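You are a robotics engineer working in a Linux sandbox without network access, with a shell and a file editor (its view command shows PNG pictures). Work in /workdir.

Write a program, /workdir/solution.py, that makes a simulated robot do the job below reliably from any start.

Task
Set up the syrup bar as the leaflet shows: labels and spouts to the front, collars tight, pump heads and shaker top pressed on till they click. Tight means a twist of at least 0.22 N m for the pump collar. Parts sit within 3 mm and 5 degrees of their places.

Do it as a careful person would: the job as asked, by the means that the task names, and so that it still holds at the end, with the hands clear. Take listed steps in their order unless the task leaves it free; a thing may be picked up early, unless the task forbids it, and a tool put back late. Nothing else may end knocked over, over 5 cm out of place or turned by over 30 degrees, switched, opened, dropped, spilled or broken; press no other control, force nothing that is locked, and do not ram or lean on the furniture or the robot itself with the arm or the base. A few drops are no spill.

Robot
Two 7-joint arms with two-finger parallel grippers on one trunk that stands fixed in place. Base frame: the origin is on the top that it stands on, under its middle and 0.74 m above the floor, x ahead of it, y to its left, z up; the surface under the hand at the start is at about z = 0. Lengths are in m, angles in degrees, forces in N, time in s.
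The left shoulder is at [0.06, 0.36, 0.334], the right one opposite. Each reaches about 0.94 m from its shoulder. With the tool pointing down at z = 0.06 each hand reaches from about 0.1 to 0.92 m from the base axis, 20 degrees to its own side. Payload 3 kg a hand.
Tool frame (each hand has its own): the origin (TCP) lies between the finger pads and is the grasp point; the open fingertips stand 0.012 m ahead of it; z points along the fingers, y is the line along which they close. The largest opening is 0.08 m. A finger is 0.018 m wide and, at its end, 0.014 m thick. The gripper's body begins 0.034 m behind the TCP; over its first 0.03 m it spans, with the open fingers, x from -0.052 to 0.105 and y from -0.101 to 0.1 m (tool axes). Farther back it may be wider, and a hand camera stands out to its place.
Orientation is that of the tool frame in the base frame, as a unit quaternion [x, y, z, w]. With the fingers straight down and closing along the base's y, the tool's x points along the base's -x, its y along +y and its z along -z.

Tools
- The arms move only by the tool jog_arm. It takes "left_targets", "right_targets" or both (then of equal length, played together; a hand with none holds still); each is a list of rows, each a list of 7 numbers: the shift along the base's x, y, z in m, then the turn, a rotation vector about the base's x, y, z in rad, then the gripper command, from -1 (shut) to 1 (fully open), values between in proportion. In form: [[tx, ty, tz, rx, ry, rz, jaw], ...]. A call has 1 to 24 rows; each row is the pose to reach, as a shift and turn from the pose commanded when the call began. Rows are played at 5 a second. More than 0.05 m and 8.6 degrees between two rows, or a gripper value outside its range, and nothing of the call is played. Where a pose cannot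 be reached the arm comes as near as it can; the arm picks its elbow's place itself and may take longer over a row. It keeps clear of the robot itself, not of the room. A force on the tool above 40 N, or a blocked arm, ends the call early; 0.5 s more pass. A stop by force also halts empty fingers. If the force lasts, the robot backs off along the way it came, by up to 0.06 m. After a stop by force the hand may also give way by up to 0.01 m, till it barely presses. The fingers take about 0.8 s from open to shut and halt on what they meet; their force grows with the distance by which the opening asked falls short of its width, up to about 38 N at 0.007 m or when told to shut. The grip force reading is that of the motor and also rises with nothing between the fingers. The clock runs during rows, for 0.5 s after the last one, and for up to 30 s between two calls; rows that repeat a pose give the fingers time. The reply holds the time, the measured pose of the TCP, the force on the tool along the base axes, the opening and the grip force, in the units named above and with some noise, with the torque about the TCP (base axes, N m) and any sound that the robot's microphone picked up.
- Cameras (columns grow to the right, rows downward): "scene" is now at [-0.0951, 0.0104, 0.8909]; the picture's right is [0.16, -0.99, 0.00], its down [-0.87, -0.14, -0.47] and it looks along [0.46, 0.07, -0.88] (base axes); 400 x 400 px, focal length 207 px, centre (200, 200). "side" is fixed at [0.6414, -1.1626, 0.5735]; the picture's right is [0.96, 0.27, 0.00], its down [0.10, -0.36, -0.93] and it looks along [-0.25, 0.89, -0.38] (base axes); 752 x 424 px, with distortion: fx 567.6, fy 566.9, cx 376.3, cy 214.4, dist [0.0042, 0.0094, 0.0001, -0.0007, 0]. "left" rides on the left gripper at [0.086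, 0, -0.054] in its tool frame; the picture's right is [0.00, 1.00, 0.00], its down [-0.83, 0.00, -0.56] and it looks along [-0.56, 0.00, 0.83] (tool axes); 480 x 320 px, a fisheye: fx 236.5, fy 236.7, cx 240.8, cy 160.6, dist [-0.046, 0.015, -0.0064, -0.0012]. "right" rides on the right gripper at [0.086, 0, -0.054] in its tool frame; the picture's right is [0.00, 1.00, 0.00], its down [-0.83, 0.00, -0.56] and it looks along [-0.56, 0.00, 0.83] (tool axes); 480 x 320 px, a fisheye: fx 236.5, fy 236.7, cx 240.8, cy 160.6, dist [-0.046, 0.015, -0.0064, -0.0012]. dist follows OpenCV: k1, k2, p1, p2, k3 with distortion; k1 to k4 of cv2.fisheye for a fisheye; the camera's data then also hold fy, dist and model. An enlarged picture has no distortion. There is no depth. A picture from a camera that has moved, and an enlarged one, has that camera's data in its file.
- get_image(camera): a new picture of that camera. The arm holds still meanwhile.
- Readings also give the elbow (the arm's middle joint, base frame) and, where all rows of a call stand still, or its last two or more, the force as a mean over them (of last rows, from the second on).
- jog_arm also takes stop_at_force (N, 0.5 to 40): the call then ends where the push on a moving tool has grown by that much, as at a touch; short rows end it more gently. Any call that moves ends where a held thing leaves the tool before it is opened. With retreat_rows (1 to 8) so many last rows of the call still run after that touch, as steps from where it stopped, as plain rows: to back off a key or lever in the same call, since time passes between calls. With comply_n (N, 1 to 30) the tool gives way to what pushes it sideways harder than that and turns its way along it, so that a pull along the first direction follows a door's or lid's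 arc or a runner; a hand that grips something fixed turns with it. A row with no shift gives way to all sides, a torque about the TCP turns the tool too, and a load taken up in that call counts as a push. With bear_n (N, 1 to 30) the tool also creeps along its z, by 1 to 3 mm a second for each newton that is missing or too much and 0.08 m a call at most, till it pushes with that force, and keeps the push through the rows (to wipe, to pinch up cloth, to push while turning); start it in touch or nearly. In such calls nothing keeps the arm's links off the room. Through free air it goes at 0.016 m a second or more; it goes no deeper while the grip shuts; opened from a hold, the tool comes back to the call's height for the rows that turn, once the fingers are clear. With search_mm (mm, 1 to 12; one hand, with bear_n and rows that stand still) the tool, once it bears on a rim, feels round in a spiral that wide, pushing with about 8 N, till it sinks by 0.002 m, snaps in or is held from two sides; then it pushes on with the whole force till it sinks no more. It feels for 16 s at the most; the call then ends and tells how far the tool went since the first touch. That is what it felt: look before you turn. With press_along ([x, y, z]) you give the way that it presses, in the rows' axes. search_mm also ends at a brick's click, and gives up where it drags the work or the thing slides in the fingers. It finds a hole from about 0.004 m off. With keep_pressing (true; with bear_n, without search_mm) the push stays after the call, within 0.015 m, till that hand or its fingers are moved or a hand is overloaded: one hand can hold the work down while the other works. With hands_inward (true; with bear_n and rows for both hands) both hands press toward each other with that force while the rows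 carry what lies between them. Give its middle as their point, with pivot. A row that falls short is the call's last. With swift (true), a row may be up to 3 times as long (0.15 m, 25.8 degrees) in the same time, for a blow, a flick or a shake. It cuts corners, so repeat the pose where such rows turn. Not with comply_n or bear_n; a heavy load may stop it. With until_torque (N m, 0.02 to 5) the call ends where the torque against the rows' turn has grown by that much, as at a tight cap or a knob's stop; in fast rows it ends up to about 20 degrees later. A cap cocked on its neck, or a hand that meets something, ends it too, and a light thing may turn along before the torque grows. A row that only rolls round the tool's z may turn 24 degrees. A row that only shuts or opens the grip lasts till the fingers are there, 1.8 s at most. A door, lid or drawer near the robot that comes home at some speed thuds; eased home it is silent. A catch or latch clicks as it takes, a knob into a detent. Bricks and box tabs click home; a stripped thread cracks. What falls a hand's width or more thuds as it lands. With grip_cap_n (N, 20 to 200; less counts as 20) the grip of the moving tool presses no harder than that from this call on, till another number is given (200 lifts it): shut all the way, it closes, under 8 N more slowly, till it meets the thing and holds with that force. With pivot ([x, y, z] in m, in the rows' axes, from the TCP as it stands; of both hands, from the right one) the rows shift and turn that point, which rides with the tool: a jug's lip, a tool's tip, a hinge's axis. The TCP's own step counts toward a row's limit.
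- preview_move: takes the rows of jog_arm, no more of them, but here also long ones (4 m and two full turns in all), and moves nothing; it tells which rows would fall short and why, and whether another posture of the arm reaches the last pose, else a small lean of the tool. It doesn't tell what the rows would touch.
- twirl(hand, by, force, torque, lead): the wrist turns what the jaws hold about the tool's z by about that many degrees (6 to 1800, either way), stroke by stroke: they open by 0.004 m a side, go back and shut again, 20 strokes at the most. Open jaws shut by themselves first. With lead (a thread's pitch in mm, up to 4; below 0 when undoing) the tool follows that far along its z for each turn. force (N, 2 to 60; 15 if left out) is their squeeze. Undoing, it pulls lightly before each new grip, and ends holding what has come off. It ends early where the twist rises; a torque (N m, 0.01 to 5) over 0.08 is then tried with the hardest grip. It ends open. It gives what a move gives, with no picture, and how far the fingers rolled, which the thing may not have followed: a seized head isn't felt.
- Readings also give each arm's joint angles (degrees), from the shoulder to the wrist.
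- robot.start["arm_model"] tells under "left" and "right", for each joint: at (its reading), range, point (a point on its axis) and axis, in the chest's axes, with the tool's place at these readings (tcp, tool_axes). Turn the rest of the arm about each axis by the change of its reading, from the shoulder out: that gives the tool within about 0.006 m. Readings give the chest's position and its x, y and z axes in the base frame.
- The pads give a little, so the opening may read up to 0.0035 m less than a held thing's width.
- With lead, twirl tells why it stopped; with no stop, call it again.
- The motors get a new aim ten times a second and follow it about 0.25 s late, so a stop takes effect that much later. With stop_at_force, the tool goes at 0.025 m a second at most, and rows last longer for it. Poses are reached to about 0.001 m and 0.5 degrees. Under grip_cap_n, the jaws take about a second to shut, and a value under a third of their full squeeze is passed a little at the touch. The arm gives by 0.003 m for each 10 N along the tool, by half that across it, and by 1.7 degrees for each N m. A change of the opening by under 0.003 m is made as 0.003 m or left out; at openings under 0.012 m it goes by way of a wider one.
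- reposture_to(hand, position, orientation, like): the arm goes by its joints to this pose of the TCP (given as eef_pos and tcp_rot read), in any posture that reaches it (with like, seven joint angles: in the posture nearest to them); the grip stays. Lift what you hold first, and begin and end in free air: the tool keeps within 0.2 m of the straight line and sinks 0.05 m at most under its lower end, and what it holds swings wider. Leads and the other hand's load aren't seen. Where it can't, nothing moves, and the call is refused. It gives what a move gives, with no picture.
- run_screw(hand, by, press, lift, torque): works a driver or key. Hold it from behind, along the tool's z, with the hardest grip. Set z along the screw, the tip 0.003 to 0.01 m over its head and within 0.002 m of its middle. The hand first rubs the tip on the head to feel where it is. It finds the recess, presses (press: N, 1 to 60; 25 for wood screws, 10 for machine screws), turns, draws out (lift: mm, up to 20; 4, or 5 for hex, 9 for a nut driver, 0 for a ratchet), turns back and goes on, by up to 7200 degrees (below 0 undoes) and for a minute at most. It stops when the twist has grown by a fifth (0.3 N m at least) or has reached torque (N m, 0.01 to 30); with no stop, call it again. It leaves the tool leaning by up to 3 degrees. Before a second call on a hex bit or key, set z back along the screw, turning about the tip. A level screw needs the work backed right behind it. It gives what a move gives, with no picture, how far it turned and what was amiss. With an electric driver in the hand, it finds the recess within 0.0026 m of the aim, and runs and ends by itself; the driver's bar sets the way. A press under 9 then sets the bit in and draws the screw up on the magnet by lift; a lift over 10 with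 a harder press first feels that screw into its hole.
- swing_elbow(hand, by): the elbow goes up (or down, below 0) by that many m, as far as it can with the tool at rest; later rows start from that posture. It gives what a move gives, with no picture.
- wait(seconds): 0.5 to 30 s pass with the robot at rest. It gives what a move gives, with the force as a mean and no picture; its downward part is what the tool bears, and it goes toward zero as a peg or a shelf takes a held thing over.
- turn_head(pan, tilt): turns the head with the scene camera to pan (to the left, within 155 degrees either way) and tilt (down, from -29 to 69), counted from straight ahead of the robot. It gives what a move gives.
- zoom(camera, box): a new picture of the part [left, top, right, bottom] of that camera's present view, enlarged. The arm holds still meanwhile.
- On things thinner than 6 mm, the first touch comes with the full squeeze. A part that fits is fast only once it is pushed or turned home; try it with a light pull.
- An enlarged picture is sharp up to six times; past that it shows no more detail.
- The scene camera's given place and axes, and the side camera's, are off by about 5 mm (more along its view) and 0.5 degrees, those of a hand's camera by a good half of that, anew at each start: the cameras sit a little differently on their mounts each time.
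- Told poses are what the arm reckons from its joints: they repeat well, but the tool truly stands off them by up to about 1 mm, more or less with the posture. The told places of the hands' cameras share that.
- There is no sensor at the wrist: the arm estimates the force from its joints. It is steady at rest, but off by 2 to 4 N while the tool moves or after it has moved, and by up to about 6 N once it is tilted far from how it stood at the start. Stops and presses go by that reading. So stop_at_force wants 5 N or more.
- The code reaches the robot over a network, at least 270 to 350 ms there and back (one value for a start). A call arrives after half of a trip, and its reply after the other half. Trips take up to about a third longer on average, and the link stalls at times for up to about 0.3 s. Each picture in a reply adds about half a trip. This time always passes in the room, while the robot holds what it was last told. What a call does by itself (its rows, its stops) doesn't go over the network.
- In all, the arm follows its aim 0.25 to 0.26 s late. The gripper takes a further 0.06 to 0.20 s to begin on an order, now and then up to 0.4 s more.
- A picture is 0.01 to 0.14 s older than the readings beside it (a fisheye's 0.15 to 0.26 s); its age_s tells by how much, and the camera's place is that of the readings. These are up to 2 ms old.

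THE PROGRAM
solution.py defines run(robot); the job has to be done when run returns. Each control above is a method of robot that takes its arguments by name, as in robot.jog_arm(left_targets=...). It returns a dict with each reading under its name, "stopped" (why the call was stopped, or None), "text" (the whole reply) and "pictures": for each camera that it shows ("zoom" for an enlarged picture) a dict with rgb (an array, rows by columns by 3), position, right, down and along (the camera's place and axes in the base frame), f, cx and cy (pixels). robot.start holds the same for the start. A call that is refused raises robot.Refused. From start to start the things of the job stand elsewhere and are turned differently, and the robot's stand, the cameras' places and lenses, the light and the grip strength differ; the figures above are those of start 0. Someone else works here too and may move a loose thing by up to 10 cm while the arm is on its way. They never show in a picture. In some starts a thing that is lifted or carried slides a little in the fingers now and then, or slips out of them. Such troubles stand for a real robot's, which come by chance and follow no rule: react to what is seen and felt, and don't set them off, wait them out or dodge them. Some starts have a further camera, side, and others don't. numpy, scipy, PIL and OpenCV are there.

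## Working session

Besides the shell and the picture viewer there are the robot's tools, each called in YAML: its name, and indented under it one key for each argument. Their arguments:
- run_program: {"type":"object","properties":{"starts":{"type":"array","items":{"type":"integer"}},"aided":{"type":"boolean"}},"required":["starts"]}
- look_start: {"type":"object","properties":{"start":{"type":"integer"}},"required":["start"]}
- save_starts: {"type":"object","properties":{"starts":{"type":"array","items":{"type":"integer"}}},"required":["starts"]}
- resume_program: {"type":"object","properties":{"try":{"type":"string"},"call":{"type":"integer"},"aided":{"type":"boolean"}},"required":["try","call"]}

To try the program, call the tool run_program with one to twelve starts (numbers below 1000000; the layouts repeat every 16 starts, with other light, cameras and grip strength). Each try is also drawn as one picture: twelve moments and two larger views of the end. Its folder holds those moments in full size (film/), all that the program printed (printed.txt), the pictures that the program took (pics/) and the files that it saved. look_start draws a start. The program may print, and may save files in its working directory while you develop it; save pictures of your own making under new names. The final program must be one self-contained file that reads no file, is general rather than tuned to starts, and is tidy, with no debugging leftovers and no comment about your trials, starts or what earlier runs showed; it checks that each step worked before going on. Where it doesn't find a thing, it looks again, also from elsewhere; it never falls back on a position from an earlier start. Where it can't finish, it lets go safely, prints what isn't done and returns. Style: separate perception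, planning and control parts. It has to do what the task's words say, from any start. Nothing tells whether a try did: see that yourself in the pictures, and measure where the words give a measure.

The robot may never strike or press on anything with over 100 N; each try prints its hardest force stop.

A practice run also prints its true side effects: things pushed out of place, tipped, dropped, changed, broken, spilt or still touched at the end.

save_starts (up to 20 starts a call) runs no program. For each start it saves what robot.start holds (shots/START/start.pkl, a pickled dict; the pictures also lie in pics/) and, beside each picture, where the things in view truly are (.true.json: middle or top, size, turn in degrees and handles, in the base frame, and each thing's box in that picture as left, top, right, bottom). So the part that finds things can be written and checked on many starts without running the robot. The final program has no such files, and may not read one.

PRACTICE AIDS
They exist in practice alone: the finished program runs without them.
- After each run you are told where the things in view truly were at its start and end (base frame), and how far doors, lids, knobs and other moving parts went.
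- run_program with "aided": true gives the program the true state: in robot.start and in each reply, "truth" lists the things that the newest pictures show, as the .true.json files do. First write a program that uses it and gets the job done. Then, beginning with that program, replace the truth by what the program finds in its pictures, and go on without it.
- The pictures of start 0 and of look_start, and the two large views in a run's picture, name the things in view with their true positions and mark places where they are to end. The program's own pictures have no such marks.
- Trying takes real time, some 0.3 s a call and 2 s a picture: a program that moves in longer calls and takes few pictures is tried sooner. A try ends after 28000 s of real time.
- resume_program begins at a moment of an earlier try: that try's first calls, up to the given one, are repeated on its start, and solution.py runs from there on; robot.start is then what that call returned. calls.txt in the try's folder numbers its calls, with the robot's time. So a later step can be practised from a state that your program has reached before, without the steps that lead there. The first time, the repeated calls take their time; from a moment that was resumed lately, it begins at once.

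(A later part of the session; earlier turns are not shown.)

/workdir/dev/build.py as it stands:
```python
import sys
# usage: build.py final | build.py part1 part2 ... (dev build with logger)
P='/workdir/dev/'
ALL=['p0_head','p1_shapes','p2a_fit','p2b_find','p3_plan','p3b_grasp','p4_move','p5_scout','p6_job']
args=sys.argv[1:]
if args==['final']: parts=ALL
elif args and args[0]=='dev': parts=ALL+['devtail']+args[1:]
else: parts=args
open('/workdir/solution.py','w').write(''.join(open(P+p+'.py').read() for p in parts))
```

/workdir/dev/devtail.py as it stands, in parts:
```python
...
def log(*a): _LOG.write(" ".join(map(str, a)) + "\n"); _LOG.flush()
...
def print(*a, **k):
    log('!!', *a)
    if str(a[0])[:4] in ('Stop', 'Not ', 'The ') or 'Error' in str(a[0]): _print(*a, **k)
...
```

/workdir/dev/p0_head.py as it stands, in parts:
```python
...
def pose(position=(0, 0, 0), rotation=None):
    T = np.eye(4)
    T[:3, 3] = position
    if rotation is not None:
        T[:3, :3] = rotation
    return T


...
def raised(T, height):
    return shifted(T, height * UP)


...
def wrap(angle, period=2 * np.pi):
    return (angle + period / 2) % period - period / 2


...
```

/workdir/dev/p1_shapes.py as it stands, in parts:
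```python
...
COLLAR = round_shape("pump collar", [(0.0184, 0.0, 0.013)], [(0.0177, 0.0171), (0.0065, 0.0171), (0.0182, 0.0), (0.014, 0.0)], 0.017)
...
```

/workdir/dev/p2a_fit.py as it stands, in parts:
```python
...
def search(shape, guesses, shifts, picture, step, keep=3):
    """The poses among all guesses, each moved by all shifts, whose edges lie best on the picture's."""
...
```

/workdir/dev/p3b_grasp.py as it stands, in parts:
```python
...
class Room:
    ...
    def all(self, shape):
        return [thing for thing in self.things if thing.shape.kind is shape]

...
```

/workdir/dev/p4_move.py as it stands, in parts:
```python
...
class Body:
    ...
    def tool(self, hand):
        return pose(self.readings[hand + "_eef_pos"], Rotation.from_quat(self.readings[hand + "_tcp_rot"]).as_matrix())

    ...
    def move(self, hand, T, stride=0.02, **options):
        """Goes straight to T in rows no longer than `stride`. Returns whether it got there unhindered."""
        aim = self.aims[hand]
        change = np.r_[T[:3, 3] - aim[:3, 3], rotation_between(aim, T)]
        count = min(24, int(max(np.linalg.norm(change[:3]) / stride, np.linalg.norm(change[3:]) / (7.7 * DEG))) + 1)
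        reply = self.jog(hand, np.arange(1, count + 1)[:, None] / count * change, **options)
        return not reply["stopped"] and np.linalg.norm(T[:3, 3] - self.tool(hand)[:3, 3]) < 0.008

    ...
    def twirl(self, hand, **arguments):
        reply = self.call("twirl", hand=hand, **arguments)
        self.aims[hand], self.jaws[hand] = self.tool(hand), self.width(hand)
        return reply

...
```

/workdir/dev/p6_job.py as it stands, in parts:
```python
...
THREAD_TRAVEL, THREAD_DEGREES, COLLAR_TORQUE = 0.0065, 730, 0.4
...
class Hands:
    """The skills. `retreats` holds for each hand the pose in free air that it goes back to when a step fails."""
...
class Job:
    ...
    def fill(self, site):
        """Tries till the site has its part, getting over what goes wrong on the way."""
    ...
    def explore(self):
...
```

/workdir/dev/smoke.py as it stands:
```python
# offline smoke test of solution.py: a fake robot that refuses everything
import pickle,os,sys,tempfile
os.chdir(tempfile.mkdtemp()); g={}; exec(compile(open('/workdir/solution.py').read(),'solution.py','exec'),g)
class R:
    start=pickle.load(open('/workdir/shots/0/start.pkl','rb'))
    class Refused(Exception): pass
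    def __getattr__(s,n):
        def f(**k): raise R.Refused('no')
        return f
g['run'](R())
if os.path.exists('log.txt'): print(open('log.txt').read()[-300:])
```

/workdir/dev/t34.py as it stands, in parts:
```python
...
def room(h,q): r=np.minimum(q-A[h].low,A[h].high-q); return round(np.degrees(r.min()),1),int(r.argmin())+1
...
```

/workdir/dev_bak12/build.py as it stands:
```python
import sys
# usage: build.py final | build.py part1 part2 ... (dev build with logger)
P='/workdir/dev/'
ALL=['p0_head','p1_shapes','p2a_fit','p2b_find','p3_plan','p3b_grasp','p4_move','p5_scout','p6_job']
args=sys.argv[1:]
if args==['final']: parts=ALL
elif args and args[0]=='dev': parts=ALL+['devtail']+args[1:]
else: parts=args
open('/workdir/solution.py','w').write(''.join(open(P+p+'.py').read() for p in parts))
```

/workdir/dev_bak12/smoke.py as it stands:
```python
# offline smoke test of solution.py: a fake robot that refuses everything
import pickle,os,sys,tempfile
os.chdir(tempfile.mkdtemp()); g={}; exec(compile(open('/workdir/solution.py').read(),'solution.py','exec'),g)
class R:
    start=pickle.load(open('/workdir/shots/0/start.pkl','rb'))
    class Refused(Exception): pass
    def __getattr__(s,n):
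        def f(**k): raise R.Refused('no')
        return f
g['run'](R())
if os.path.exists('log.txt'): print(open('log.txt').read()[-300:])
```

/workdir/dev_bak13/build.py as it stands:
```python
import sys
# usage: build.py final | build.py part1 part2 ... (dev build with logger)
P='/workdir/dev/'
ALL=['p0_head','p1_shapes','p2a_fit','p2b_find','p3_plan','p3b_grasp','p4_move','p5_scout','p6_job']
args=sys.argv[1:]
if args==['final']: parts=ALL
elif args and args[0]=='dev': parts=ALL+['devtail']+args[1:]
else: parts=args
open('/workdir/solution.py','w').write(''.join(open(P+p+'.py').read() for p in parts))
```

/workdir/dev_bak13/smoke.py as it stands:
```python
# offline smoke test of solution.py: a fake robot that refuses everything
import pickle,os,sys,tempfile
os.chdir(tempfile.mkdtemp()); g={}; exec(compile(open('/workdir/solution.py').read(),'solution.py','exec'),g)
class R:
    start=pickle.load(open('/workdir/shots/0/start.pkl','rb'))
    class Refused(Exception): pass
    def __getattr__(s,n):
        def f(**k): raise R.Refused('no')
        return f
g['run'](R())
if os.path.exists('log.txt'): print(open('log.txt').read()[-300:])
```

```bash
cd /workdir; python3 - <<'E'
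import re,glob,collections
rows=[]
for f in sorted(glob.glob('runs/0[34]*/log.txt')):
    grip=None
    for l in open(f):
        m=re.search(r'w 0\.0[34]\d* ([\d.]+)',l)
        if m and 'j=-1.00' in l: grip=float(m.group(1))
        if ' twirl ' in l:
            r=re.search(r'rolled: (-?[\d.]+)',l); s=re.search(r'strokes: (\d+)',l); fo=re.search(r"'force': (\d+), 'torque': ([\d.]+), 'lead': ([-\d.]+)",l)
            rows.append((f.split('/')[1],grip,float(r.group(1)),int(s.group(1)),fo.groups(),'asked for' in l, l.split('stopped:')[-1].strip()[:60] if 'stopped' in l else ''))
print(len(rows))
print(collections.Counter((r[4][0],r[4][1],r[5],r[6]) for r in rows))
import numpy as np
print(np.percentile([r[2] for r in rows if r[5] and r[4][2]=='3.2'],[0,1,5,25,50,75,95,99,100]))
for r in rows:
    if not r[5] or r[4][2]!='3.2' or r[2]>830 or r[2]<680: print(r)
E
```

```text
373
Counter({('22', '0.4', True, 'the twist at the wrist rose to the torque asked for'): 299, ('22', '0.4', False, ''): 74})
[692.   702.55 719.   736.   748.   775.   821.5  838.35 860.  ]
('032_start100', 33.0, 900.0, 6, ('22', '0.4', '3.2'), False, '')
('032_start100', 33.0, 146.0, 4, ('22', '0.4', '0.6'), True, 'the twist at the wrist rose to the torque asked for')
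('032_start100', 32.7, 900.0, 6, ('22', '0.4', '3.2'), False, '')
('032_start100', 32.7, 780.0, 5, ('22', '0.4', '0.6'), False, '')
('032_start100', 32.7, 268.0, 4, ('22', '0.4', '0.6'), True, 'the twist at the wrist rose to the torque asked for')
('032_start100', 32.8, 900.0, 7, ('22', '0.4', '3.2'), False, '')
('032_start100', 32.8, 810.0, 6, ('22', '0.4', '0.6'), False, '')
('032_start100', 32.8, 900.0, 6, ('22', '0.4', '0.6'), False, '')
('032_start100', 32.8, 900.0, 6, ('22', '0.4', '0.6'), False, '')
('032_start100', 32.8, 265.0, 4, ('22', '0.4', '0.6'), True, 'the twist at the wrist rose to the torque asked for')
('032_start105', 33.8, 835.0, 7, ('22', '0.4', '3.2'), True, 'the twist at the wrist rose to the torque asked for')
('032_start105', 34.3, 900.0, 6, ('22', '0.4', '3.2'), False, '')
('032_start105', 34.3, 157.0, 4, ('22', '0.4', '0.6'), True, 'the twist at the wrist rose to the torque asked for')
('032_start98', 32.5, 900.0, 7, ('22', '0.4', '3.2'), False, '')
('032_start98', 32.5, 183.0, 5, ('22', '0.4', '0.6'), True, 'the twist at the wrist rose to the torque asked for')
('032_start98', 32.7, 900.0, 6, ('22', '0.4', '3.2'), False, '')
('032_start98', 32.7, 195.0, 4, ('22', '0.4', '0.6'), True, 'the twist at the wrist rose to the torque asked for')
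('033_start129', 30.0, 847.0, 8, ('22', '0.4', '3.2'), True, 'the twist at the wrist rose to the torque asked for')
('033_start129', 30.1, 900.0, 7, ('22', '0.4', '3.2'), False, '')
('033_start129', 30.1, 136.0, 4, ('22', '0.4', '0.6'), True, 'the twist at the wrist rose to the torque asked for')
('033_start132', 33.0, 900.0, 6, ('22', '0.4', '3.2'), False, '')
('033_start132', 33.0, 750.0, 5, ('22', '0.4', '0.6'), False, '')
('033_start132', 33.0, 401.0, 5, ('22', '0.4', '0.6'), True, 'the twist at the wrist rose to the torque asked for')
('033_start132', 32.9, 900.0, 7, ('22', '0.4', '3.2'), False, '')
('033_start132', 32.9, 307.0, 5, ('22', '0.4', '0.6'), True, 'the twist at the wrist rose to the torque asked for')
('033_start135', 35.6, 900.0, 7, ('22', '0.4', '3.2'), False, '')
('033_start135', 35.6, 850.0, 7, ('22', '0.4', '0.6'), False, '')
('033_start135', 35.6, 321.0, 5, ('22', '0.4', '0.6'), True, 'the twist at the wrist rose to the torque asked for')
('036_start145', 30.7, 900.0, 7, ('22', '0.4', '3.2'), False, '')
('036_start145', 30.7, 115.0, 4, ('22', '0.4', '0.6'), True, 'the twist at the wrist rose to the torque asked for')
('036_start151', 33.4, 900.0, 6, ('22', '0.4', '3.2'), False, '')
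('036_start151', 33.4, 136.0, 4, ('22', '0.4', '0.6'), True, 'the twist at the wrist rose to the torque asked for')
('036_start151', 32.8, 900.0, 6, ('22', '0.4', '3.2'), False, '')
('036_start151', 32.8, 730.0, 5, ('22', '0.4', '0.6'), False, '')
('036_start151', 32.8, 190.0, 4, ('22', '0.4', '0.6'), True, 'the twist at the wrist rose to the torque asked for')
('036_start151', 32.5, 900.0, 6, ('22', '0.4', '3.2'), False, '')
('036_start151', 32.5, 211.0, 4, ('22', '0.4', '0.6'), True, 'the twist at the wrist rose to the torque asked for')
('036_start154', 35.2, 900.0, 7, ('22', '0.4', '3.2'), False, '')
('036_start154', 35.2, 840.0, 6, ('22', '0.4', '0.6'), False, '')
('036_start154', 35.2, 720.0, 5, ('22', '0.4', '0.6'), False, '')
('036_start154', 35.2, 279.0, 4, ('22', '0.4', '0.6'), True, 'the twist at the wrist rose to the torque asked for')
('038_start156', 29.8, 900.0, 7, ('22', '0.4', '3.2'), False, '')
('038_start156', 29.8, 208.0, 4, ('22', '0.4', '0.6'), True, 'the twist at the wrist rose to the torque asked for')
('038_start156', 29.6, 900.0, 6, ('22', '0.4', '3.2'), False, '')
('038_start156', 29.6, 760.0, 5, ('22', '0.4', '0.6'), False, '')
('038_start156', 29.6, 900.0, 6, ('22', '0.4', '0.6'), False, '')
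('038_start156', 29.6, 191.0, 4, ('22', '0.4', '0.6'), True, 'the twist at the wrist rose to the torque asked for')
('038_start156', 30.2, 900.0, 7, ('22', '0.4', '3.2'), False, '')
('038_start156', 30.2, 162.0, 4, ('22', '0.4', '0.6'), True, 'the twist at the wrist rose to the torque asked for')
('038_start157', 32.9, 900.0, 6, ('22', '0.4', '3.2'), False, '')
('038_start157', 32.9, 112.0, 4, ('22', '0.4', '0.6'), True, 'the twist at the wrist rose to the torque asked for')
('038_start157', 33.0, 900.0, 7, ('22', '0.4', '3.2'), False, '')
('038_start157', 33.0, 104.0, 4, ('22', '0.4', '0.6'), True, 'the twist at the wrist rose to the torque asked for')
('038_start165', 32.8, 900.0, 6, ('22', '0.4', '3.2'), False, '')
('038_start165', 32.8, 760.0, 5, ('22', '0.4', '0.6'), False, '')
('038_start165', 32.8, 458.0, 5, ('22', '0.4', '0.6'), True, 'the twist at the wrist rose to the torque asked for')
('038_start165', 33.2, 900.0, 6, ('22', '0.4', '3.2'), False, '')
('038_start165', 33.2, 800.0, 5, ('22', '0.4', '0.6'), False, '')
('038_start165', 33.2, 900.0, 6, ('22', '0.4', '0.6'), False, '')
('038_start165', 33.2, 320.0, 4, ('22', '0.4', '0.6'), True, 'the twist at the wrist rose to the torque asked for')
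('038_start165', 32.9, 900.0, 7, ('22', '0.4', '3.2'), False, '')
('038_start165', 32.9, 820.0, 6, ('22', '0.4', '0.6'), False, '')
('038_start165', 32.9, 444.0, 5, ('22', '0.4', '0.6'), True, 'the twist at the wrist rose to the torque asked for')
('039_start176', 35.3, 840.0, 7, ('22', '0.4', '3.2'), True, 'the twist at the wrist rose to the torque asked for')
('039_start177', 29.9, 900.0, 7, ('22', '0.4', '3.2'), False, '')
('039_start177', 29.9, 393.0, 5, ('22', '0.4', '0.6'), True, 'the twist at the wrist rose to the torque asked for')
('039_start181', 29.5, 900.0, 7, ('22', '0.4', '3.2'), False, '')
('039_start181', 29.5, 722.0, 7, ('22', '0.4', '0.6'), True, 'the twist at the wrist rose to the torque asked for')
('039_start181', 30.4, 900.0, 6, ('22', '0.4', '3.2'), False, '')
('039_start181', 30.4, 800.0, 5, ('22', '0.4', '0.6'), False, '')
('039_start181', 30.4, 900.0, 6, ('22', '0.4', '0.6'), False, '')
('039_start181', 30.4, 900.0, 6, ('22', '0.4', '0.6'), False, '')
('039_start181', 30.4, 829.0, 7, ('22', '0.4', '0.6'), True, 'the twist at the wrist rose to the torque asked for')
('039_start181', 28.8, 900.0, 7, ('22', '0.4', '3.2'), False, '')
('039_start181', 28.8, 372.0, 5, ('22', '0.4', '0.6'), True, 'the twist at the wrist rose to the torque asked for')
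('039_start189', 33.8, 900.0, 7, ('22', '0.4', '3.2'), False, '')
('039_start189', 33.8, 122.0, 4, ('22', '0.4', '0.6'), True, 'the twist at the wrist rose to the torque asked for')
('041_start184', 33.9, 900.0, 6, ('22', '0.4', '3.2'), False, '')
('041_start184', 33.9, 667.0, 8, ('22', '0.4', '0.6'), True, 'the twist at the wrist rose to the torque asked for')
('041_start186', 42.0, 900.0, 6, ('22', '0.4', '3.2'), False, '')
('041_start186', 42.0, 291.0, 4, ('22', '0.4', '0.6'), True, 'the twist at the wrist rose to the torque asked for')
('041_start186', 42.5, 900.0, 6, ('22', '0.4', '3.2'), False, '')
('041_start186', 42.5, 750.0, 5, ('22', '0.4', '0.6'), False, '')
('041_start186', 42.5, 262.0, 4, ('22', '0.4', '0.6'), True, 'the twist at the wrist rose to the torque asked for')
('041_start190', 41.4, 831.0, 8, ('22', '0.4', '3.2'), True, 'the twist at the wrist rose to the torque asked for')
('041_start195', 36.5, 837.0, 7, ('22', '0.4', '3.2'), True, 'the twist at the wrist rose to the torque asked for')
('041_start197', 35.8, 790.0, 7, ('22', '0.4', '3.2'), False, '')
('041_start197', 35.8, 115.0, 5, ('22', '0.4', '0.6'), True, 'the twist at the wrist rose to the torque asked for')
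('041_start198', 33.6, 860.0, 8, ('22', '0.4', '3.2'), True, 'the twist at the wrist rose to the torque asked for')
('041_start198', 32.8, 900.0, 7, ('22', '0.4', '3.2'), False, '')
('041_start198', 32.8, 202.0, 4, ('22', '0.4', '0.6'), True, 'the twist at the wrist rose to the torque asked for')
('042_start208', 30.7, 900.0, 6, ('22', '0.4', '3.2'), False, '')
('042_start208', 30.7, 238.0, 4, ('22', '0.4', '0.6'), True, 'the twist at the wrist rose to the torque asked for')
('042_start208', 31.0, 900.0, 6, ('22', '0.4', '3.2'), False, '')
('042_start208', 31.0, 780.0, 5, ('22', '0.4', '0.6'), False, '')
('042_start208', 31.0, 287.0, 4, ('22', '0.4', '0.6'), True, 'the twist at the wrist rose to the torque asked for')
('042_start210', 37.9, 900.0, 6, ('22', '0.4', '3.2'), False, '')
('042_start210', 37.9, 591.0, 5, ('22', '0.4', '0.6'), False, '')
('042_start210', 37.9, 346.0, 9, ('22', '0.4', '0.6'), True, 'the twist at the wrist rose to the torque asked for')
('042_start212', 35.3, 900.0, 6, ('22', '0.4', '3.2'), False, '')
('042_start212', 35.3, 146.0, 4, ('22', '0.4', '0.6'), True, 'the twist at the wrist rose to the torque asked for')
('042_start213', 31.4, 900.0, 7, ('22', '0.4', '3.2'), False, '')
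('042_start213', 31.4, 870.0, 6, ('22', '0.4', '0.6'), False, '')
('042_start213', 31.4, 279.0, 4, ('22', '0.4', '0.6'), True, 'the twist at the wrist rose to the torque asked for')
('042_start213', 31.3, 834.0, 7, ('22', '0.4', '3.2'), True, 'the twist at the wrist rose to the torque asked for')
('042_start213', 31.2, 900.0, 7, ('22', '0.4', '3.2'), False, '')
('042_start213', 31.2, 111.0, 4, ('22', '0.4', '0.6'), True, 'the twist at the wrist rose to the torque asked for')
('042_start216', 33.0, 900.0, 6, ('22', '0.4', '3.2'), False, '')
('042_start216', 33.0, 238.0, 4, ('22', '0.4', '0.6'), True, 'the twist at the wrist rose to the torque asked for')
('044_start223', 30.2, 900.0, 6, ('22', '0.4', '3.2'), False, '')
('044_start223', 30.2, 258.0, 4, ('22', '0.4', '0.6'), True, 'the twist at the wrist rose to the torque asked for')
('044_start223', 30.3, 900.0, 6, ('22', '0.4', '3.2'), False, '')
('044_start223', 30.3, 790.0, 5, ('22', '0.4', '0.6'), False, '')
('044_start223', 30.3, 900.0, 6, ('22', '0.4', '0.6'), False, '')
('044_start223', 30.3, 202.0, 4, ('22', '0.4', '0.6'), True, 'the twist at the wrist rose to the torque asked for')
('044_start224', 29.2, 900.0, 6, ('22', '0.4', '3.2'), False, '')
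('044_start224', 29.2, 900.0, 6, ('22', '0.4', '0.6'), False, '')
('044_start224', 29.2, 780.0, 5, ('22', '0.4', '0.6'), False, '')
('044_start224', 29.2, 613.0, 6, ('22', '0.4', '0.6'), True, 'the twist at the wrist rose to the torque asked for')
('044_start224', 30.3, 900.0, 6, ('22', '0.4', '3.2'), False, '')
('044_start224', 30.3, 900.0, 6, ('22', '0.4', '0.6'), False, '')
('044_start224', 30.3, 900.0, 6, ('22', '0.4', '0.6'), False, '')
('044_start224', 30.3, 900.0, 6, ('22', '0.4', '0.6'), False, '')
('044_start224', 30.3, 750.0, 5, ('22', '0.4', '0.6'), False, '')
```

```bash
cd /workdir; cat dev/devtail.py | cut -c1-220; grep -n "def leaflet_steps" -A32 dev/p3b_grasp.py dev/p1_shapes.py dev/p3_plan.py | cut -c1-200
```

```text
# ---- development logger ----
import time as _time, pickle as _pickle, traceback as _tb
_LOG = open('log.txt', 'w'); _T0 = _time.time(); _PICS = []; _FITS = []
np.set_printoptions(precision=2, suppress=True, linewidth=250)
def log(*a): _LOG.write(" ".join(map(str, a)) + "\n"); _LOG.flush()
class _Spy:
    def __init__(s, robot): s.robot = robot; s.start = robot.start; s.Refused = robot.Refused; s.n = 0; s.last = robot.start; s.truth = []; s.known = {}
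    def __getattr__(s, name):
        def call(**k):
            s.n += 1
            kk = {a: (round(b, 3) if isinstance(b, float) else b) for a, b in k.items() if a not in ('left_targets', 'right_targets', 'position', 'orientation', 'like', 'hand')}
            try: r = getattr(s.robot, name)(**k)
            except s.robot.Refused as e:
                log(f'#{s.n}', name, kk, 'REFUSED', e, k.get('hand'), np.round(k.get('position', 0), 3).tolist(), np.round(k.get('like', 0), 1).tolist()); s.n -= 1; raise
            if 'truth' in r:
                s.truth = r['truth']
                for t in s.truth:
                    old = s.known.setdefault(t['name'], [])
                    if not any(np.linalg.norm(np.subtract(t['centre'], c)) < .008 for c in old):
                        if s.n > 30 and (t['foot_top_z'][0] < .012 or t['tilt'] > 15): log(f'   #{s.n} TRUTH new place', t['name'], t['centre'], t['yaw'], t['tilt'])
                        old.append(t['centre'])
            if name in ('zoom', 'get_image'):
                pic = list(r['pictures'].values())[0]
                _PICS.append(dict(n=s.n, camera=k['camera'], kind=name, position=pic['position'], cx=pic['cx'], truth=r.get('truth'),
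                                  **{a: s.last[a] for a in ('left_eef_pos', 'left_tcp_rot', 'right_eef_pos', 'right_tcp_rot', 'left_width', 'right_width')}))
                log(f'#{s.n}', name, kk); return r
            if 'left_eef_pos' in r: s.last = r
            h = s.h = 'left' if 'left_targets' in k or k.get('hand') == 'left' else 'right' if name != 'wait' else getattr(s, '__dict__').get('h', 'left')
            extra = [l for l in r['text'].split('\n') if not l.startswith(('left_', 'right_', 'chest', 'head pan', 'time_s', 'left joints', 'right joints', 'stops so far'))]
            rows = k.get(h + '_targets')
            log(f'#{s.n}', name, kk or '', h[0], (f'd={(np.array(rows[-1][:3]) * 1000).round(1)}{f" r{np.degrees(np.linalg.norm(rows[-1][3:6])):.1f}" if np.linalg.norm(rows[-1][3:6]) > .01 else ""} j={rows[-1][6]:.2f} n=
                'w', r.get(h + '_width'), r.get(h + '_grip_force'), f"q {r.get(h + '_joint angles')} dq {np.abs(np.array(r.get(h + '_joint angles')) - k['like']).max():.0f}" if name == 'reposture_to' else '', ' | '.join(
            return r
        return call
def key(s): return s.name if s is s.kind else f'{s.name}#{FALLEN[s.kind].index(s) if s in FALLEN[s.kind] else 0}'
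def truth_of(shape, T, within=.03):
    while shape is not shape.kind: shape, T = shape.righted, T @ shape.rest
    n = 'syrup stand' if shape is STAND else shape.name.replace(' flask', ' syrup flask')
    c = {STAND: (0, 0, .022), TROUGH: (0, 0, .01), PUMP: (0, 0, .078), COLLAR: (0, 0, .0085), HEAD: (0, -.0205, .0105), SHAKER: (0, 0, .034), TOP: (0, 0, .008)}.get(shape, (0, 0, .0675))
    P = apply(T, c); L = [t for t in SPY.truth if t['name'] == n]
    t = min(L, key=lambda t: np.linalg.norm(P - t['centre'])) if L else None
    return (t, P) if t and np.linalg.norm(P - t['centre']) < within else (None, P)
def truth_error(shape, T):
    t, P = truth_of(shape, T)
    return f"ERR {((P - t['centre']) * 1000).round(1)} yaw {np.degrees(wrap(yaw_of(T) - t['yaw'] * DEG, shape.symmetry or 1e-6)):.1f} tilt {np.degrees(lean_of(T)):.1f}/{t['tilt']}" if t else ''
def _record(kind, shape, T, picture, fit, **more):
    _FITS.append(dict(kind=kind, n=SPY.n, shape=key(shape), T=T, camera=picture.camera, eye=picture.pose, blockers=[(b.frame, b.half, b.radius) for b in picture.blockers],
                      fit=fit.pose, support=fit.support, truth=truth_of(shape, T)[0], **more))
_in_hand, _locate, _calibrate, _measure, _fill = locate_in_hand, locate, calibrate, Scout.measure, Job.fill
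def locate_in_hand(shape, T, tool, picture, *a):
    fit = _in_hand(shape, T, tool, picture, *a); change = inverse(tool) @ fit.pose @ inverse(T) @ tool
    _record('hand', shape, T, picture, fit, tool=tool)
    log(f'   #{SPY.n} in hand', round(fit.support, 2), len(fit.sure), (change[:3, 3] * 1000).round(1), np.degrees(Rotation.from_matrix(change[:3, :3]).as_rotvec()).round(1), truth_error(shape, fit.pose), '| before', trut
    return fit
_relocate = relocate
def relocate(*a):
    global _LAST
    _LAST = _relocate(*a); return _LAST
def calibrate(shape, pictures, *a, **k):
    fit, mount = _calibrate(shape, pictures, *a, **k)
    log('   calibrated', pictures[0].camera, truth_error(shape, fit)); return fit, mount
def _logged_measure(self, thing, picture, *a, **k):
    T = thing.pose
    try: return _measure(self, thing, picture, *a, **k)
    finally:
        fit = _LAST; _record('rest', thing.shape, T, picture, fit, args=a, looks=self.looks_of(thing) is not thing.shape, placed=thing.placed)
        log(f'   #{SPY.n} measure', key(thing.shape), round(fit.support, 2), len(fit.sure), 'moved', ((fit.pose[:3, 3] - T[:3, 3]) * 1000).round(1), round(np.degrees(wrap(yaw_of(fit.pose) - yaw_of(T))), 1), truth_error(t
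def _logged_fill(self, site, *a):
    global JOB; JOB = self
    log('==', site.name); checkpoint(self)
    if site is self.sites[0]: show_room(self.room)
    r = _fill(self, site, *a)
    log('   done', site.name, [(t['name'][:11], t['centre'], t['yaw'], t['tilt']) for t in SPY.truth if np.linalg.norm(t['centre'][:2] - site.pose[:2, 3]) < .03 and 'stand' not in t['name']]); return r
_print = print
def print(*a, **k):
    log('!!', *a)
    if str(a[0])[:4] in ('Stop', 'Not ', 'The ') or 'Error' in str(a[0]): _print(*a, **k)
_add = Room.add
def _logged_add(self, shape, T):
    log(f'   #{SPY.n} found', key(shape), (T[:3, 3] * 1000).round(), truth_error(shape, T)); return _add(self, shape, T)
Scout.measure, Job.fill, Room.add = _logged_measure, _logged_fill, _logged_add
def show_room(room):
    log('area', room.area.tolist())
    for t in room.things: log('  ', t.shape.name, t.pose[:3, 3] * 1000, round(np.degrees(yaw_of(t.pose))), {k: round(float(v), 2) for k, v in t.signs.items()} or '', truth_error(t.shape, t.pose))
_run = run if 'run' in globals() else None
def run(robot):
    global SPY, _START
    SPY = _Spy(robot); _START = dict(robot.start)
    try:
        (globals().get('experiment') or _run)(SPY)
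        if 'JOB' in globals():
            uv = JOB.scout.cameras.picture(SPY.get_image(camera='scene')['pictures']['scene'], 'scene').project(JOB.room.all(STAND)[0].pose[:3, 3] + .1 * UP)
            cv2.imwrite('end.png', JOB.scout.cameras.zoom('scene', uv - 52, uv + 52)['rgb'][..., ::-1]); _pickle.dump(SPY.truth, open('end.pkl', 'wb'))
    except Exception:
        log(_tb.format_exc()); print(_tb.format_exc()[-200:])
    finally:
        log('REAL', round(_time.time() - _T0), 'cpu', round(_time.process_time()), 'MB', __import__('resource').getrusage(0).ru_maxrss // 1024); _pickle.dump(_PICS, open('pics.pkl', 'wb')); _pickle.dump(_FITS, open('fits
_SHAPES = {key(s): s for s in [STAND, TROUGH, HEAD, TOP, RACK, LEAFLET, PUMP, COLLAR, SHAKER] + FLASKS + sum(FALLEN.values(), [])}
_SHAPES['x'] = Shape('x', HEAD.creases, HEAD.opaque, HEAD.bulk)
def checkpoint(job, tag=''):
    th = job.room.things + job.room.lost; ix = lambda t: None if t is None else th.index(t)
    d = dict(things=[{**vars(t), 'shape': key(t.shape), 'carrier': ix(t.carrier)} for t in th], lost=len(job.room.lost), area=job.room.area, sites=[ix(s.thing) for s in job.sites], done=[s.done for s in job.sites], fast=
             jaws=job.body.jaws, aims=job.body.aims, loads={h: l and (ix(l.thing), vars(l.hold), l.held) for h, l in job.mover.loads.items()}, unseen=job.scout.unseen, start=_START, last={k: v for k, v in job.body.readin
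    _pickle.dump(d, open(f'cp_{SPY.n}.pkl', 'wb')); log('CHECKPOINT', SPY.n, tag, 'cpu', round(_time.process_time()), 'real', round(_time.time() - _T0))
def restore(robot, path):
    global _START
    d = _pickle.load(open(path, 'rb')); robot.start = _START = d['start']; robot.n = int(path.split('_')[-1][:-4]); robot.last = d['last']
    job = Job(robot); job.body.readings = d['last']; job.body.jaws = d['jaws']; job.body.aims = d['aims']; job.room.area = d['area']; job.scout.cameras.mounts = d['mounts']; job.scout.unseen = d['unseen']
    for t in d['things']:
        job.room.things.append(Thing(_SHAPES[t['shape']], t['pose'])); vars(job.room.things[-1]).update({k: v for k, v in t.items() if k != 'shape'})
    th = job.room.things; job.sites = leaflet_steps(job.room.all(STAND)[0])
    for t in th: t.carrier = None if t.carrier is None else th[t.carrier]
    k = len(th) - d['lost']; job.room.things, job.room.lost = th[:k], th[k:]
    for s, i, k in zip(job.sites, d['sites'], d['done']): s.thing, s.done = None if i is None else th[i], k
    for s, k in zip(job.sites, d.get('fast', d['done'])): s.fast = k
    job.mover.loads.update({h: l and Load(th[l[0]], Hold(**l[1]), l[2], th[l[0]].pose) for h, l in d['loads'].items()})
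    return job
dev/p3b_grasp.py:133:def leaflet_steps(stand):
dev/p3b_grasp.py-134-    """The sites in the order of the leaflet."""
dev/p3b_grasp.py-135-    base = Site("stand", STAND, thing=stand)
dev/p3b_grasp.py-136-    trough = Site("drip trough", TROUGH, base, (TROUGH_X, TROUGH_Y, FLOOR_Z), 0.006, (0.035, 0.01))
dev/p3b_grasp.py-137-    flasks = [Site(shape.name, shape, base, (x, POCKET_Y, FLOOR_Z), 0.028, (0.058, 0.033)) for shape, x in zip(FLASKS, POCKET_X)]
dev/p3b_grasp.py-138-    pumps = [Site(f"pump of the {flask.name}", PUMP, flask, (0, 0, 0.019), 0.028, (0.145, 0.048)) for flask in flasks]
dev/p3b_grasp.py-139-    collars = [Site(f"collar of the {pump.base.name}", COLLAR, pump, (0, 0, COLLAR_Z), 0.028, (0.088,), 0.0145) for pump in pumps]
dev/p3b_grasp.py-140-    heads = [Site(f"head of the {pump.base.name}", HEAD, pump, (0, 0, 0.145), 0.011, (0.045,), 0.0075) for pump in pumps]
dev/p3b_grasp.py-141-    shaker = Site("sprinkle shaker", SHAKER, base, (RING_X, POCKET_Y, FLOOR_Z), 0.02, (0.05,))
dev/p3b_grasp.py-142-    return [trough, *flasks, *pumps, *collars, *heads, shaker, Site("shaker top", TOP, shaker, (0, 0, 0.0575), 0.01, (0.05,), 0.004)]
dev/p3b_grasp.py-143-
dev/p3b_grasp.py-144-
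dev/p3b_grasp.py-145-@dataclass(eq=False)
dev/p3b_grasp.py-146-class Hold:
dev/p3b_grasp.py-147-    """How a shape is gripped. The fingertips reach down to `floor` in its frame, at the place `at`, where it is `width`
dev/p3b_grasp.py-148-    wide; leaning fingers may stay `short` of that place. The hand may have any of the `headings` and `tilts` on it, and
dev/p3b_grasp.py-149-    it is the same after any of the turns `spins`. Jaws that come turned by one of the `skews` turn the thing into line
dev/p3b_grasp.py-150-    as they close. It is clear of its old place after rising by `lift`, and may lean by `max_lean` on its way."""
dev/p3b_grasp.py-151-    floor: float
dev/p3b_grasp.py-152-    width: float
dev/p3b_grasp.py-153-    opening: float
dev/p3b_grasp.py-154-    headings: tuple = (0.0,)
dev/p3b_grasp.py-155-    spins: tuple = tuple(SPINS)
dev/p3b_grasp.py-156-    tilts: tuple = TILTS
dev/p3b_grasp.py-157-    skews: tuple = (0.0,)
dev/p3b_grasp.py-158-    at: tuple = (0.0, 0.0)
dev/p3b_grasp.py-159-    short: float = 0.0
dev/p3b_grasp.py-160-    lift: float = 0.04
dev/p3b_grasp.py-161-    max_lean: float = 50 * DEG
dev/p3b_grasp.py-162-
dev/p3b_grasp.py-163-    @property
dev/p3b_grasp.py-164-    def round(self):
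dev/p3b_grasp.py-165-        return len(self.spins) > 2
```

```bash
cd /workdir; cat > dev/x17.py <<'E'
def experiment(robot):
    job = Job(robot); job.explore()
    for t in job.room.all(COLLAR):
        known = [c for c in SPY.known.get('pump collar', [])]
        if not any(np.linalg.norm(t.pose[:2, 3] - c[:2]) < .02 for c in known): t.carrier = t.carrier; t.unlisted = True
    loose = Job.loose
    Job.loose = lambda self, site: [t for t in loose(self, site) if not getattr(t, 'unlisted', False)]
    def yaws(hand):
        SPY.get_image(camera=hand)
        near = {t['name'].split()[-1]: t for t in SPY.truth if np.linalg.norm(t['centre'][:2] - job.sites[10].pose[:2, 3]) < .02}
        return (wrap(near['collar']['yaw'] - near['flask']['yaw'], 360), near['collar']['centre'][2], near['flask']['yaw']) if 'collar' in near and 'flask' in near else list(near)
    def screw(self, hand, site):
        body, lowest = self.body, site.pose[2, 3] + 0.0205
        body.move(hand, raised(body.aims[hand], lowest + THREAD_TRAVEL + 0.0015 - body.tool(hand)[2, 3]), stop_at_force=8)
        rng = np.random.default_rng(1)
        for k, force in enumerate([22] + [22, 32, 45, 60] * 4):
            if k:
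                body.move(hand, raised(body.aims[hand], lowest + 0.002 - body.tool(hand)[2, 3]), stop_at_force=8)
                r = body.twirl(hand, by=-float(rng.uniform(120, 260)), force=60, torque=2.0, lead=-3.2)
                log('   UNDO', r['fingers rolled'], r['stopped'], yaws(hand))
                body.grip(hand, 0.054)
                body.move(hand, raised(body.aims[hand], lowest + 0.003 - body.tool(hand)[2, 3]), stop_at_force=8)
            body.sounds.clear()
            r = body.twirl(hand, by=450 if k else 900, force=force, torque=0.4, lead=1.5 if k else 3.2)
            log('   TWIRLED force', force, r['fingers rolled'], r['strokes'], 'TORQUE' if r['stopped'] and 'asked' in r['stopped'] else r['stopped'], yaws(hand), body.sounds)
        return True
    Hands.screw = screw
    for k in (2, 6, 10): job.fill(job.sites[k])
E
python3 dev/build.py dev x17; OMP_NUM_THREADS=1 python3 dev/smoke.py 2>&1 | tail -3 | cut -c1-200
```

```text
REAL 0 cpu 1 MB 97
```

run_program:
  starts: [224,165,181,186]
  aided: true

```text
start 224: the program ran to its end; ended at 1117 s after 226 calls; force stops 0; side effects: none; picture: runs/045_start224/film.png
truly, at the start (base frame, m): syrup stand middle [0.432, 0.036, 0.022], turned -90.0 degrees; drip trough middle [0.323, 0.049, 0.01], turned -90.0 degrees; cake batter syrup flask middle [0.605, 0.294, 0.068], turned 87.0 degrees; pump middle [0.488, -0.254, 0.084], turned -92.0 degrees; chocolate syrup flask middle [0.335, 0.304, 0.068], turned 155.0 degrees; pump middle [0.486, -0.306, 0.084], turned -92.0 degrees; raspberry syrup flask middle [0.313, 0.541, 0.068], turned 54.0 degrees; pump middle [0.485, -0.358, 0.084], turned -92.0 degrees; mint syrup flask middle [0.101, 0.201, 0.068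], turned -18.0 degrees; pump middle [0.483, -0.41, 0.084], turned -92.0 degrees; sprinkle shaker middle [0.418, 0.443, 0.034], turned -180.0 degrees; pump collar middle [0.208, -0.178, 0.009], turned -122.0 degrees; pump head middle [0.353, -0.217, 0.011], turned -10.0 degrees; pump collar middle [0.258, -0.303, 0.009], turned -68.0 degrees; pump head middle [0.384, -0.378, 0.011], turned 140.0 degrees; pump collar middle [0.179, -0.299, 0.009], turned -75.0 degrees
truly, at the end (base frame, m): syrup stand middle [0.432, 0.036, 0.022], turned -90.0 degrees; drip trough middle [0.323, 0.049, 0.01], turned -90.0 degrees; cake batter syrup flask middle [0.605, 0.294, 0.068], turned 87.0 degrees; pump middle [0.457, 0.112, 0.113], turned -92.0 degrees; chocolate syrup flask middle [0.457, 0.112, 0.084], turned -90.0 degrees; pump middle [0.486, -0.306, 0.084], turned -92.0 degrees; raspberry syrup flask middle [0.313, 0.541, 0.068], turned 54.0 degrees; pump middle [0.485, -0.358, 0.084], turned -92.0 degrees; mint syrup flask middle [0.101, 0.201, 0.068], turned -18.0 degrees; pump middle [0.483, -0.41, 0.084], turned -92.0 degrees; sprinkle shaker middle [0.418, 0.443, 0.034], turned -180.0 degrees; pump collar middle [0.457, 0.112, 0.147], turned -77.0 degrees; pump head middle [0.353, -0.217, 0.011], turned -10.0 degrees; pump collar middle [0.258, -0.303, 0.009], turned -68.0 degrees; pump head middle [0.384, -0.378, 0.011], turned 140.0 degrees; pump collar middle [0.179, -0.299, 0.009], turned -75.0 degrees

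start 165: the program ran to its end; ended at 1058 s after 227 calls; force stops 0; side effects: none; picture: runs/045_start165/film.png
truly, at the start (base frame, m): syrup stand middle [0.38, -0.05, 0.022], turned -89.0 degrees; drip trough middle [0.508, 0.027, 0.01], turned -99.0 degrees; cake batter syrup flask middle [0.436, 0.244, 0.068], turned -175.0 degrees; pump middle [0.482, -0.354, 0.084], turned -105.0 degrees; chocolate syrup flask middle [0.506, 0.471, 0.068], turned 173.0 degrees; pump middle [0.468, -0.405, 0.084], turned -105.0 degrees; raspberry syrup flask middle [0.498, 0.348, 0.068], turned -135.0 degrees; pump middle [0.455, -0.455, 0.084], turned -105.0 degrees; mint syrup flask middle [0.208, 0.011, 0.068], turned 123.0 degrees; pump middle [0.442, -0.505, 0.084], turned -105.0 degrees; sprinkle shaker middle [0.23, 0.412, 0.034], turned -48.0 degrees; pump collar middle [0.168, -0.248, 0.009], turned 109.0 degrees; pump head middle [0.328, -0.306, 0.011], turned -11.0 degrees; pump collar middle [0.227, -0.219, 0.009], turned -91.0 degrees; pump head middle [0.349, -0.401, 0.011], turned -20.0 degrees; pump collar middle [0.232, -0.449, 0.009], turned -94.0 degrees
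truly, at the end (base frame, m): syrup stand middle [0.38, -0.05, 0.022], turned -89.0 degrees; drip trough middle [0.508, 0.027, 0.01], turned -99.0 degrees; cake batter syrup flask middle [0.436, 0.244, 0.068], turned -175.0 degrees; pump middle [0.403, 0.027, 0.113], turned -57.0 degrees; chocolate syrup flask middle [0.404, 0.027, 0.084], turned -91.0 degrees; pump middle [0.469, -0.405, 0.084], turned -105.0 degrees; raspberry syrup flask middle [0.498, 0.348, 0.068], turned -135.0 degrees; pump middle [0.455, -0.455, 0.084], turned -105.0 degrees; mint syrup flask middle [0.208, 0.011, 0.068], turned 123.0 degrees; pump middle [0.442, -0.505, 0.084], turned -105.0 degrees; sprinkle shaker middle [0.23, 0.412, 0.034], turned -48.0 degrees; pump collar middle [0.168, -0.248, 0.009], turned 109.0 degrees; pump head middle [0.328, -0.306, 0.011], turned -11.0 degrees; pump collar middle [0.404, 0.027, 0.147], turned -72.0 degrees; pump head middle [0.349, -0.401, 0.011], turned -20.0 degrees; pump collar middle [0.232, -0.449, 0.009], turned -94.0 degrees

start 181: the program ran to its end; ended at 1063 s after 224 calls; force stops 0; side effects: none; picture: runs/045_start181/film.png
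truly, at the start (base frame, m): syrup stand middle [0.38, -0.05, 0.022], turned -89.0 degrees; drip trough middle [0.508, 0.027, 0.01], turned -99.0 degrees; cake batter syrup flask middle [0.436, 0.244, 0.068], turned -175.0 degrees; pump middle [0.482, -0.354, 0.084], turned -105.0 degrees; chocolate syrup flask middle [0.506, 0.471, 0.068], turned 173.0 degrees; pump middle [0.468, -0.405, 0.084], turned -105.0 degrees; raspberry syrup flask middle [0.498, 0.348, 0.068], turned -135.0 degrees; pump middle [0.455, -0.455, 0.084], turned -105.0 degrees; mint syrup flask middle [0.208, 0.011, 0.068], turned 123.0 degrees; pump middle [0.442, -0.505, 0.084], turned -105.0 degrees; sprinkle shaker middle [0.23, 0.412, 0.034], turned -48.0 degrees; pump collar middle [0.168, -0.248, 0.009], turned 109.0 degrees; pump head middle [0.328, -0.306, 0.011], turned -11.0 degrees; pump collar middle [0.227, -0.219, 0.009], turned -91.0 degrees; pump head middle [0.349, -0.401, 0.011], turned -20.0 degrees; pump collar middle [0.232, -0.449, 0.009], turned -94.0 degrees
truly, at the end (base frame, m): syrup stand middle [0.38, -0.05, 0.022], turned -89.0 degrees; drip trough middle [0.508, 0.027, 0.01], turned -99.0 degrees; cake batter syrup flask middle [0.436, 0.244, 0.068], turned -175.0 degrees; pump middle [0.404, 0.026, 0.113], turned -62.0 degrees; chocolate syrup flask middle [0.404, 0.026, 0.084], turned -91.0 degrees; pump middle [0.468, -0.405, 0.084], turned -105.0 degrees; raspberry syrup flask middle [0.498, 0.348, 0.068], turned -135.0 degrees; pump middle [0.455, -0.455, 0.084], turned -105.0 degrees; mint syrup flask middle [0.208, 0.011, 0.068], turned 123.0 degrees; pump middle [0.442, -0.505, 0.084], turned -105.0 degrees; sprinkle shaker middle [0.23,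 0.412, 0.034], turned -48.0 degrees; pump collar middle [0.168, -0.248, 0.009], turned 109.0 degrees; pump head middle [0.328, -0.306, 0.011], turned -11.0 degrees; pump collar middle [0.404, 0.026, 0.147], turned -13.0 degrees; pump head middle [0.349, -0.401, 0.011], turned -20.0 degrees; pump collar middle [0.232, -0.449, 0.009], turned -94.0 degrees

start 186: the program ran to its end; ended at 1238 s after 267 calls; force stops 0; side effects: none; picture: runs/045_start186/film.png
truly, at the start (base frame, m): syrup stand middle [0.458, 0.037, 0.022], turned -92.0 degrees; drip trough middle [0.259, 0.094, 0.01], turned -105.0 degrees; cake batter syrup flask middle [0.512, 0.362, 0.068], turned 174.0 degrees; pump middle [0.532, -0.245, 0.084], turned -119.0 degrees; chocolate syrup flask middle [0.079, 0.177, 0.068], turned -5.0 degrees; pump middle [0.507, -0.29, 0.084], turned -119.0 degrees; raspberry syrup flask middle [0.231, 0.532, 0.068], turned -90.0 degrees; pump middle [0.482, -0.336, 0.084], turned -119.0 degrees; mint syrup flask middle [0.416, 0.416, 0.068], turned -146.0 degrees; pump middle [0.456, -0.381, 0.084], turned -119.0 degrees; sprinkle shaker middle [0.447, 0.499, 0.034], turned 43.0 degrees; pump collar middle [0.25, -0.192, 0.009], turned -105.0 degrees; pump head middle [0.335, -0.135, 0.011], turned -3.0 degrees; pump collar middle [0.16, -0.136, 0.009], turned -84.0 degrees; pump head middle [0.33, -0.265, 0.011], turned 8.0 degrees; pump collar middle [0.121, -0.248, 0.009], turned 109.0 degrees
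truly, at the end (base frame, m): syrup stand middle [0.458, 0.037, 0.022], turned -92.0 degrees; drip trough middle [0.259, 0.094, 0.01], turned -105.0 degrees; cake batter syrup flask middle [0.512, 0.362, 0.068], turned 174.0 degrees; pump middle [0.487, 0.112, 0.113], turned -87.0 degrees; chocolate syrup flask middle [0.487, 0.112, 0.084], turned -92.0 degrees; pump middle [0.507, -0.289, 0.084], turned -119.0 degrees; raspberry syrup flask middle [0.231, 0.532, 0.068], turned -90.0 degrees; pump middle [0.482, -0.335, 0.084], turned -119.0 degrees; mint syrup flask middle [0.416, 0.416, 0.068], turned -146.0 degrees; pump middle [0.457, -0.38, 0.084], turned -119.0 degrees; sprinkle shaker middle [0.447, 0.499, 0.034], turned 43.0 degrees; pump collar middle [0.487, 0.112, 0.147], turned -31.0 degrees; pump head middle [0.335, -0.135, 0.011], turned -3.0 degrees; pump collar middle [0.16, -0.136, 0.009], turned -84.0 degrees; pump head middle [0.33, -0.265, 0.011], turned 8.0 degrees; pump collar middle [0.121, -0.248, 0.009], turned 109.0 degrees
```

```bash
cd /workdir; for s in 224 165 181 186; do echo == $s; grep -E 'TWIRLED|Trace|!!' runs/045_start$s/log.txt | cut -c1-150; done; grep UNDO runs/045_start224/log.txt | head -5
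```

```text
== 224
   TWIRLED force 22 900.0 6 None (15.0, 0.147, -93.0) []
   TWIRLED force 22 255.0 4 TORQUE (14.0, 0.147, -89.0) []
   TWIRLED force 32 251.0 4 TORQUE (12.0, 0.147, -90.0) []
   TWIRLED force 45 133.0 3 TORQUE (11.0, 0.147, -90.0) []
   TWIRLED force 60 256.0 4 TORQUE (13.0, 0.147, -92.0) []
   TWIRLED force 22 191.0 4 TORQUE (14.0, 0.147, -91.0) []
   TWIRLED force 32 165.0 4 TORQUE (12.0, 0.147, -90.0) []
   TWIRLED force 45 234.0 4 TORQUE (10.0, 0.147, -89.0) []
   TWIRLED force 60 170.0 3 TORQUE (14.0, 0.147, -91.0) []
   TWIRLED force 22 351.0 5 TORQUE (13.0, 0.147, -89.0) []
   TWIRLED force 32 109.0 3 TORQUE (12.0, 0.147, -89.0) []
   TWIRLED force 45 258.0 4 TORQUE (14.0, 0.147, -91.0) []
   TWIRLED force 60 223.0 4 TORQUE (11.0, 0.147, -89.0) []
   TWIRLED force 22 450.0 4 None (14.0, 0.147, -93.0) []
   TWIRLED force 32 250.0 4 TORQUE (14.0, 0.147, -90.0) []
   TWIRLED force 45 183.0 3 TORQUE (13.0, 0.147, -89.0) []
   TWIRLED force 60 198.0 3 TORQUE (13.0, 0.147, -90.0) []
== 165
   TWIRLED force 22 900.0 7 None (19.0, 0.147, -92.0) []
   TWIRLED force 22 304.0 4 TORQUE (18.0, 0.147, -91.0) []
   TWIRLED force 32 243.0 4 TORQUE (16.0, 0.147, -88.0) []
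   TWIRLED force 45 153.0 3 TORQUE (19.0, 0.147, -91.0) []
   TWIRLED force 60 255.0 4 TORQUE (19.0, 0.147, -89.0) []
   TWIRLED force 22 167.0 3 TORQUE (17.0, 0.147, -89.0) []
   TWIRLED force 32 172.0 3 TORQUE (17.0, 0.147, -89.0) []
   TWIRLED force 45 228.0 4 TORQUE (18.0, 0.147, -89.0) []
   TWIRLED force 60 177.0 3 TORQUE (18.0, 0.147, -90.0) []
   TWIRLED force 22 265.0 4 TORQUE (18.0, 0.147, -88.0) []
   TWIRLED force 32 119.0 3 TORQUE (17.0, 0.147, -89.0) []
   TWIRLED force 45 222.0 4 TORQUE (17.0, 0.147, -89.0) []
   TWIRLED force 60 157.0 3 TORQUE (17.0, 0.147, -88.0) []
   TWIRLED force 22 311.0 4 TORQUE (18.0, 0.147, -89.0) []
   TWIRLED force 32 219.0 3 TORQUE (19.0, 0.147, -90.0) []
   TWIRLED force 45 203.0 3 TORQUE (15.0, 0.147, -87.0) []
   TWIRLED force 60 181.0 4 TORQUE (19.0, 0.147, -91.0) []
== 181
   TWIRLED force 22 822.0 7 TORQUE (77.0, 0.147, -88.0) []
   TWIRLED force 22 372.0 5 TORQUE (77.0, 0.147, -89.0) []
   TWIRLED force 32 244.0 4 TORQUE (75.0, 0.147, -89.0) []
   TWIRLED force 45 120.0 3 TORQUE (74.0, 0.147, -88.0) []
   TWIRLED force 60 237.0 3 TORQUE (77.0, 0.147, -88.0) []
   TWIRLED force 22 301.0 4 TORQUE (76.0, 0.147, -88.0) []
   TWIRLED force 32 181.0 4 TORQUE (75.0, 0.147, -88.0) []
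   TWIRLED force 45 237.0 4 TORQUE (77.0, 0.147, -90.0) []
   TWIRLED force 60 163.0 3 TORQUE (77.0, 0.147, -87.0) []
   TWIRLED force 22 336.0 4 TORQUE (77.0, 0.147, -91.0) []
   TWIRLED force 32 138.0 3 TORQUE (77.0, 0.147, -91.0) []
   TWIRLED force 45 235.0 4 TORQUE (76.0, 0.147, -88.0) []
   TWIRLED force 60 178.0 3 TORQUE (75.0, 0.147, -87.0) []
   TWIRLED force 22 245.0 4 TORQUE (76.0, 0.147, -89.0) []
   TWIRLED force 32 235.0 4 TORQUE (78.0, 0.147, -90.0) []
   TWIRLED force 45 172.0 3 TORQUE (76.0, 0.147, -89.0) []
   TWIRLED force 60 200.0 3 TORQUE (78.0, 0.147, -91.0) []
== 186
   TWIRLED force 22 761.0 7 TORQUE (63.0, 0.147, -93.0) []
   TWIRLED force 22 230.0 4 TORQUE (64.0, 0.147, -91.0) []
   TWIRLED force 32 269.0 5 TORQUE (65.0, 0.147, -91.0) []
   TWIRLED force 45 138.0 3 TORQUE (64.0, 0.147, -92.0) []
   TWIRLED force 60 255.0 4 TORQUE (62.0, 0.147, -92.0) []
   TWIRLED force 22 276.0 4 TORQUE (64.0, 0.147, -92.0) []
   TWIRLED force 32 187.0 3 TORQUE (64.0, 0.147, -91.0) []
   TWIRLED force 45 229.0 4 TORQUE (61.0, 0.147, -92.0) []
   TWIRLED force 60 163.0 3 TORQUE (63.0, 0.147, -91.0) []
   TWIRLED force 22 190.0 4 TORQUE (63.0, 0.147, -92.0) []
   TWIRLED force 32 144.0 3 TORQUE (63.0, 0.147, -92.0) []
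   TWIRLED force 45 220.0 4 TORQUE (67.0, 0.147, -91.0) []
   TWIRLED force 60 209.0 4 TORQUE (61.0, 0.147, -91.0) []
   TWIRLED force 22 254.0 4 TORQUE (64.0, 0.147, -91.0) []
   TWIRLED force 32 249.0 5 TORQUE (64.0, 0.147, -91.0) []
   TWIRLED force 45 158.0 3 TORQUE (67.0, 0.147, -94.0) []
   TWIRLED force 60 188.0 3 TORQUE (61.0, 0.147, -92.0) []
   UNDO -192.0 None (-158.0, 0.149, -88.0)
   UNDO -253.0 None (-105.0, 0.149, -88.0)
   UNDO -140.0 None (133.0, 0.148, -88.0)
   UNDO -253.0 None (-100.0, 0.149, -88.0)
   UNDO -164.0 None (172.0, 0.149, -88.0)
```

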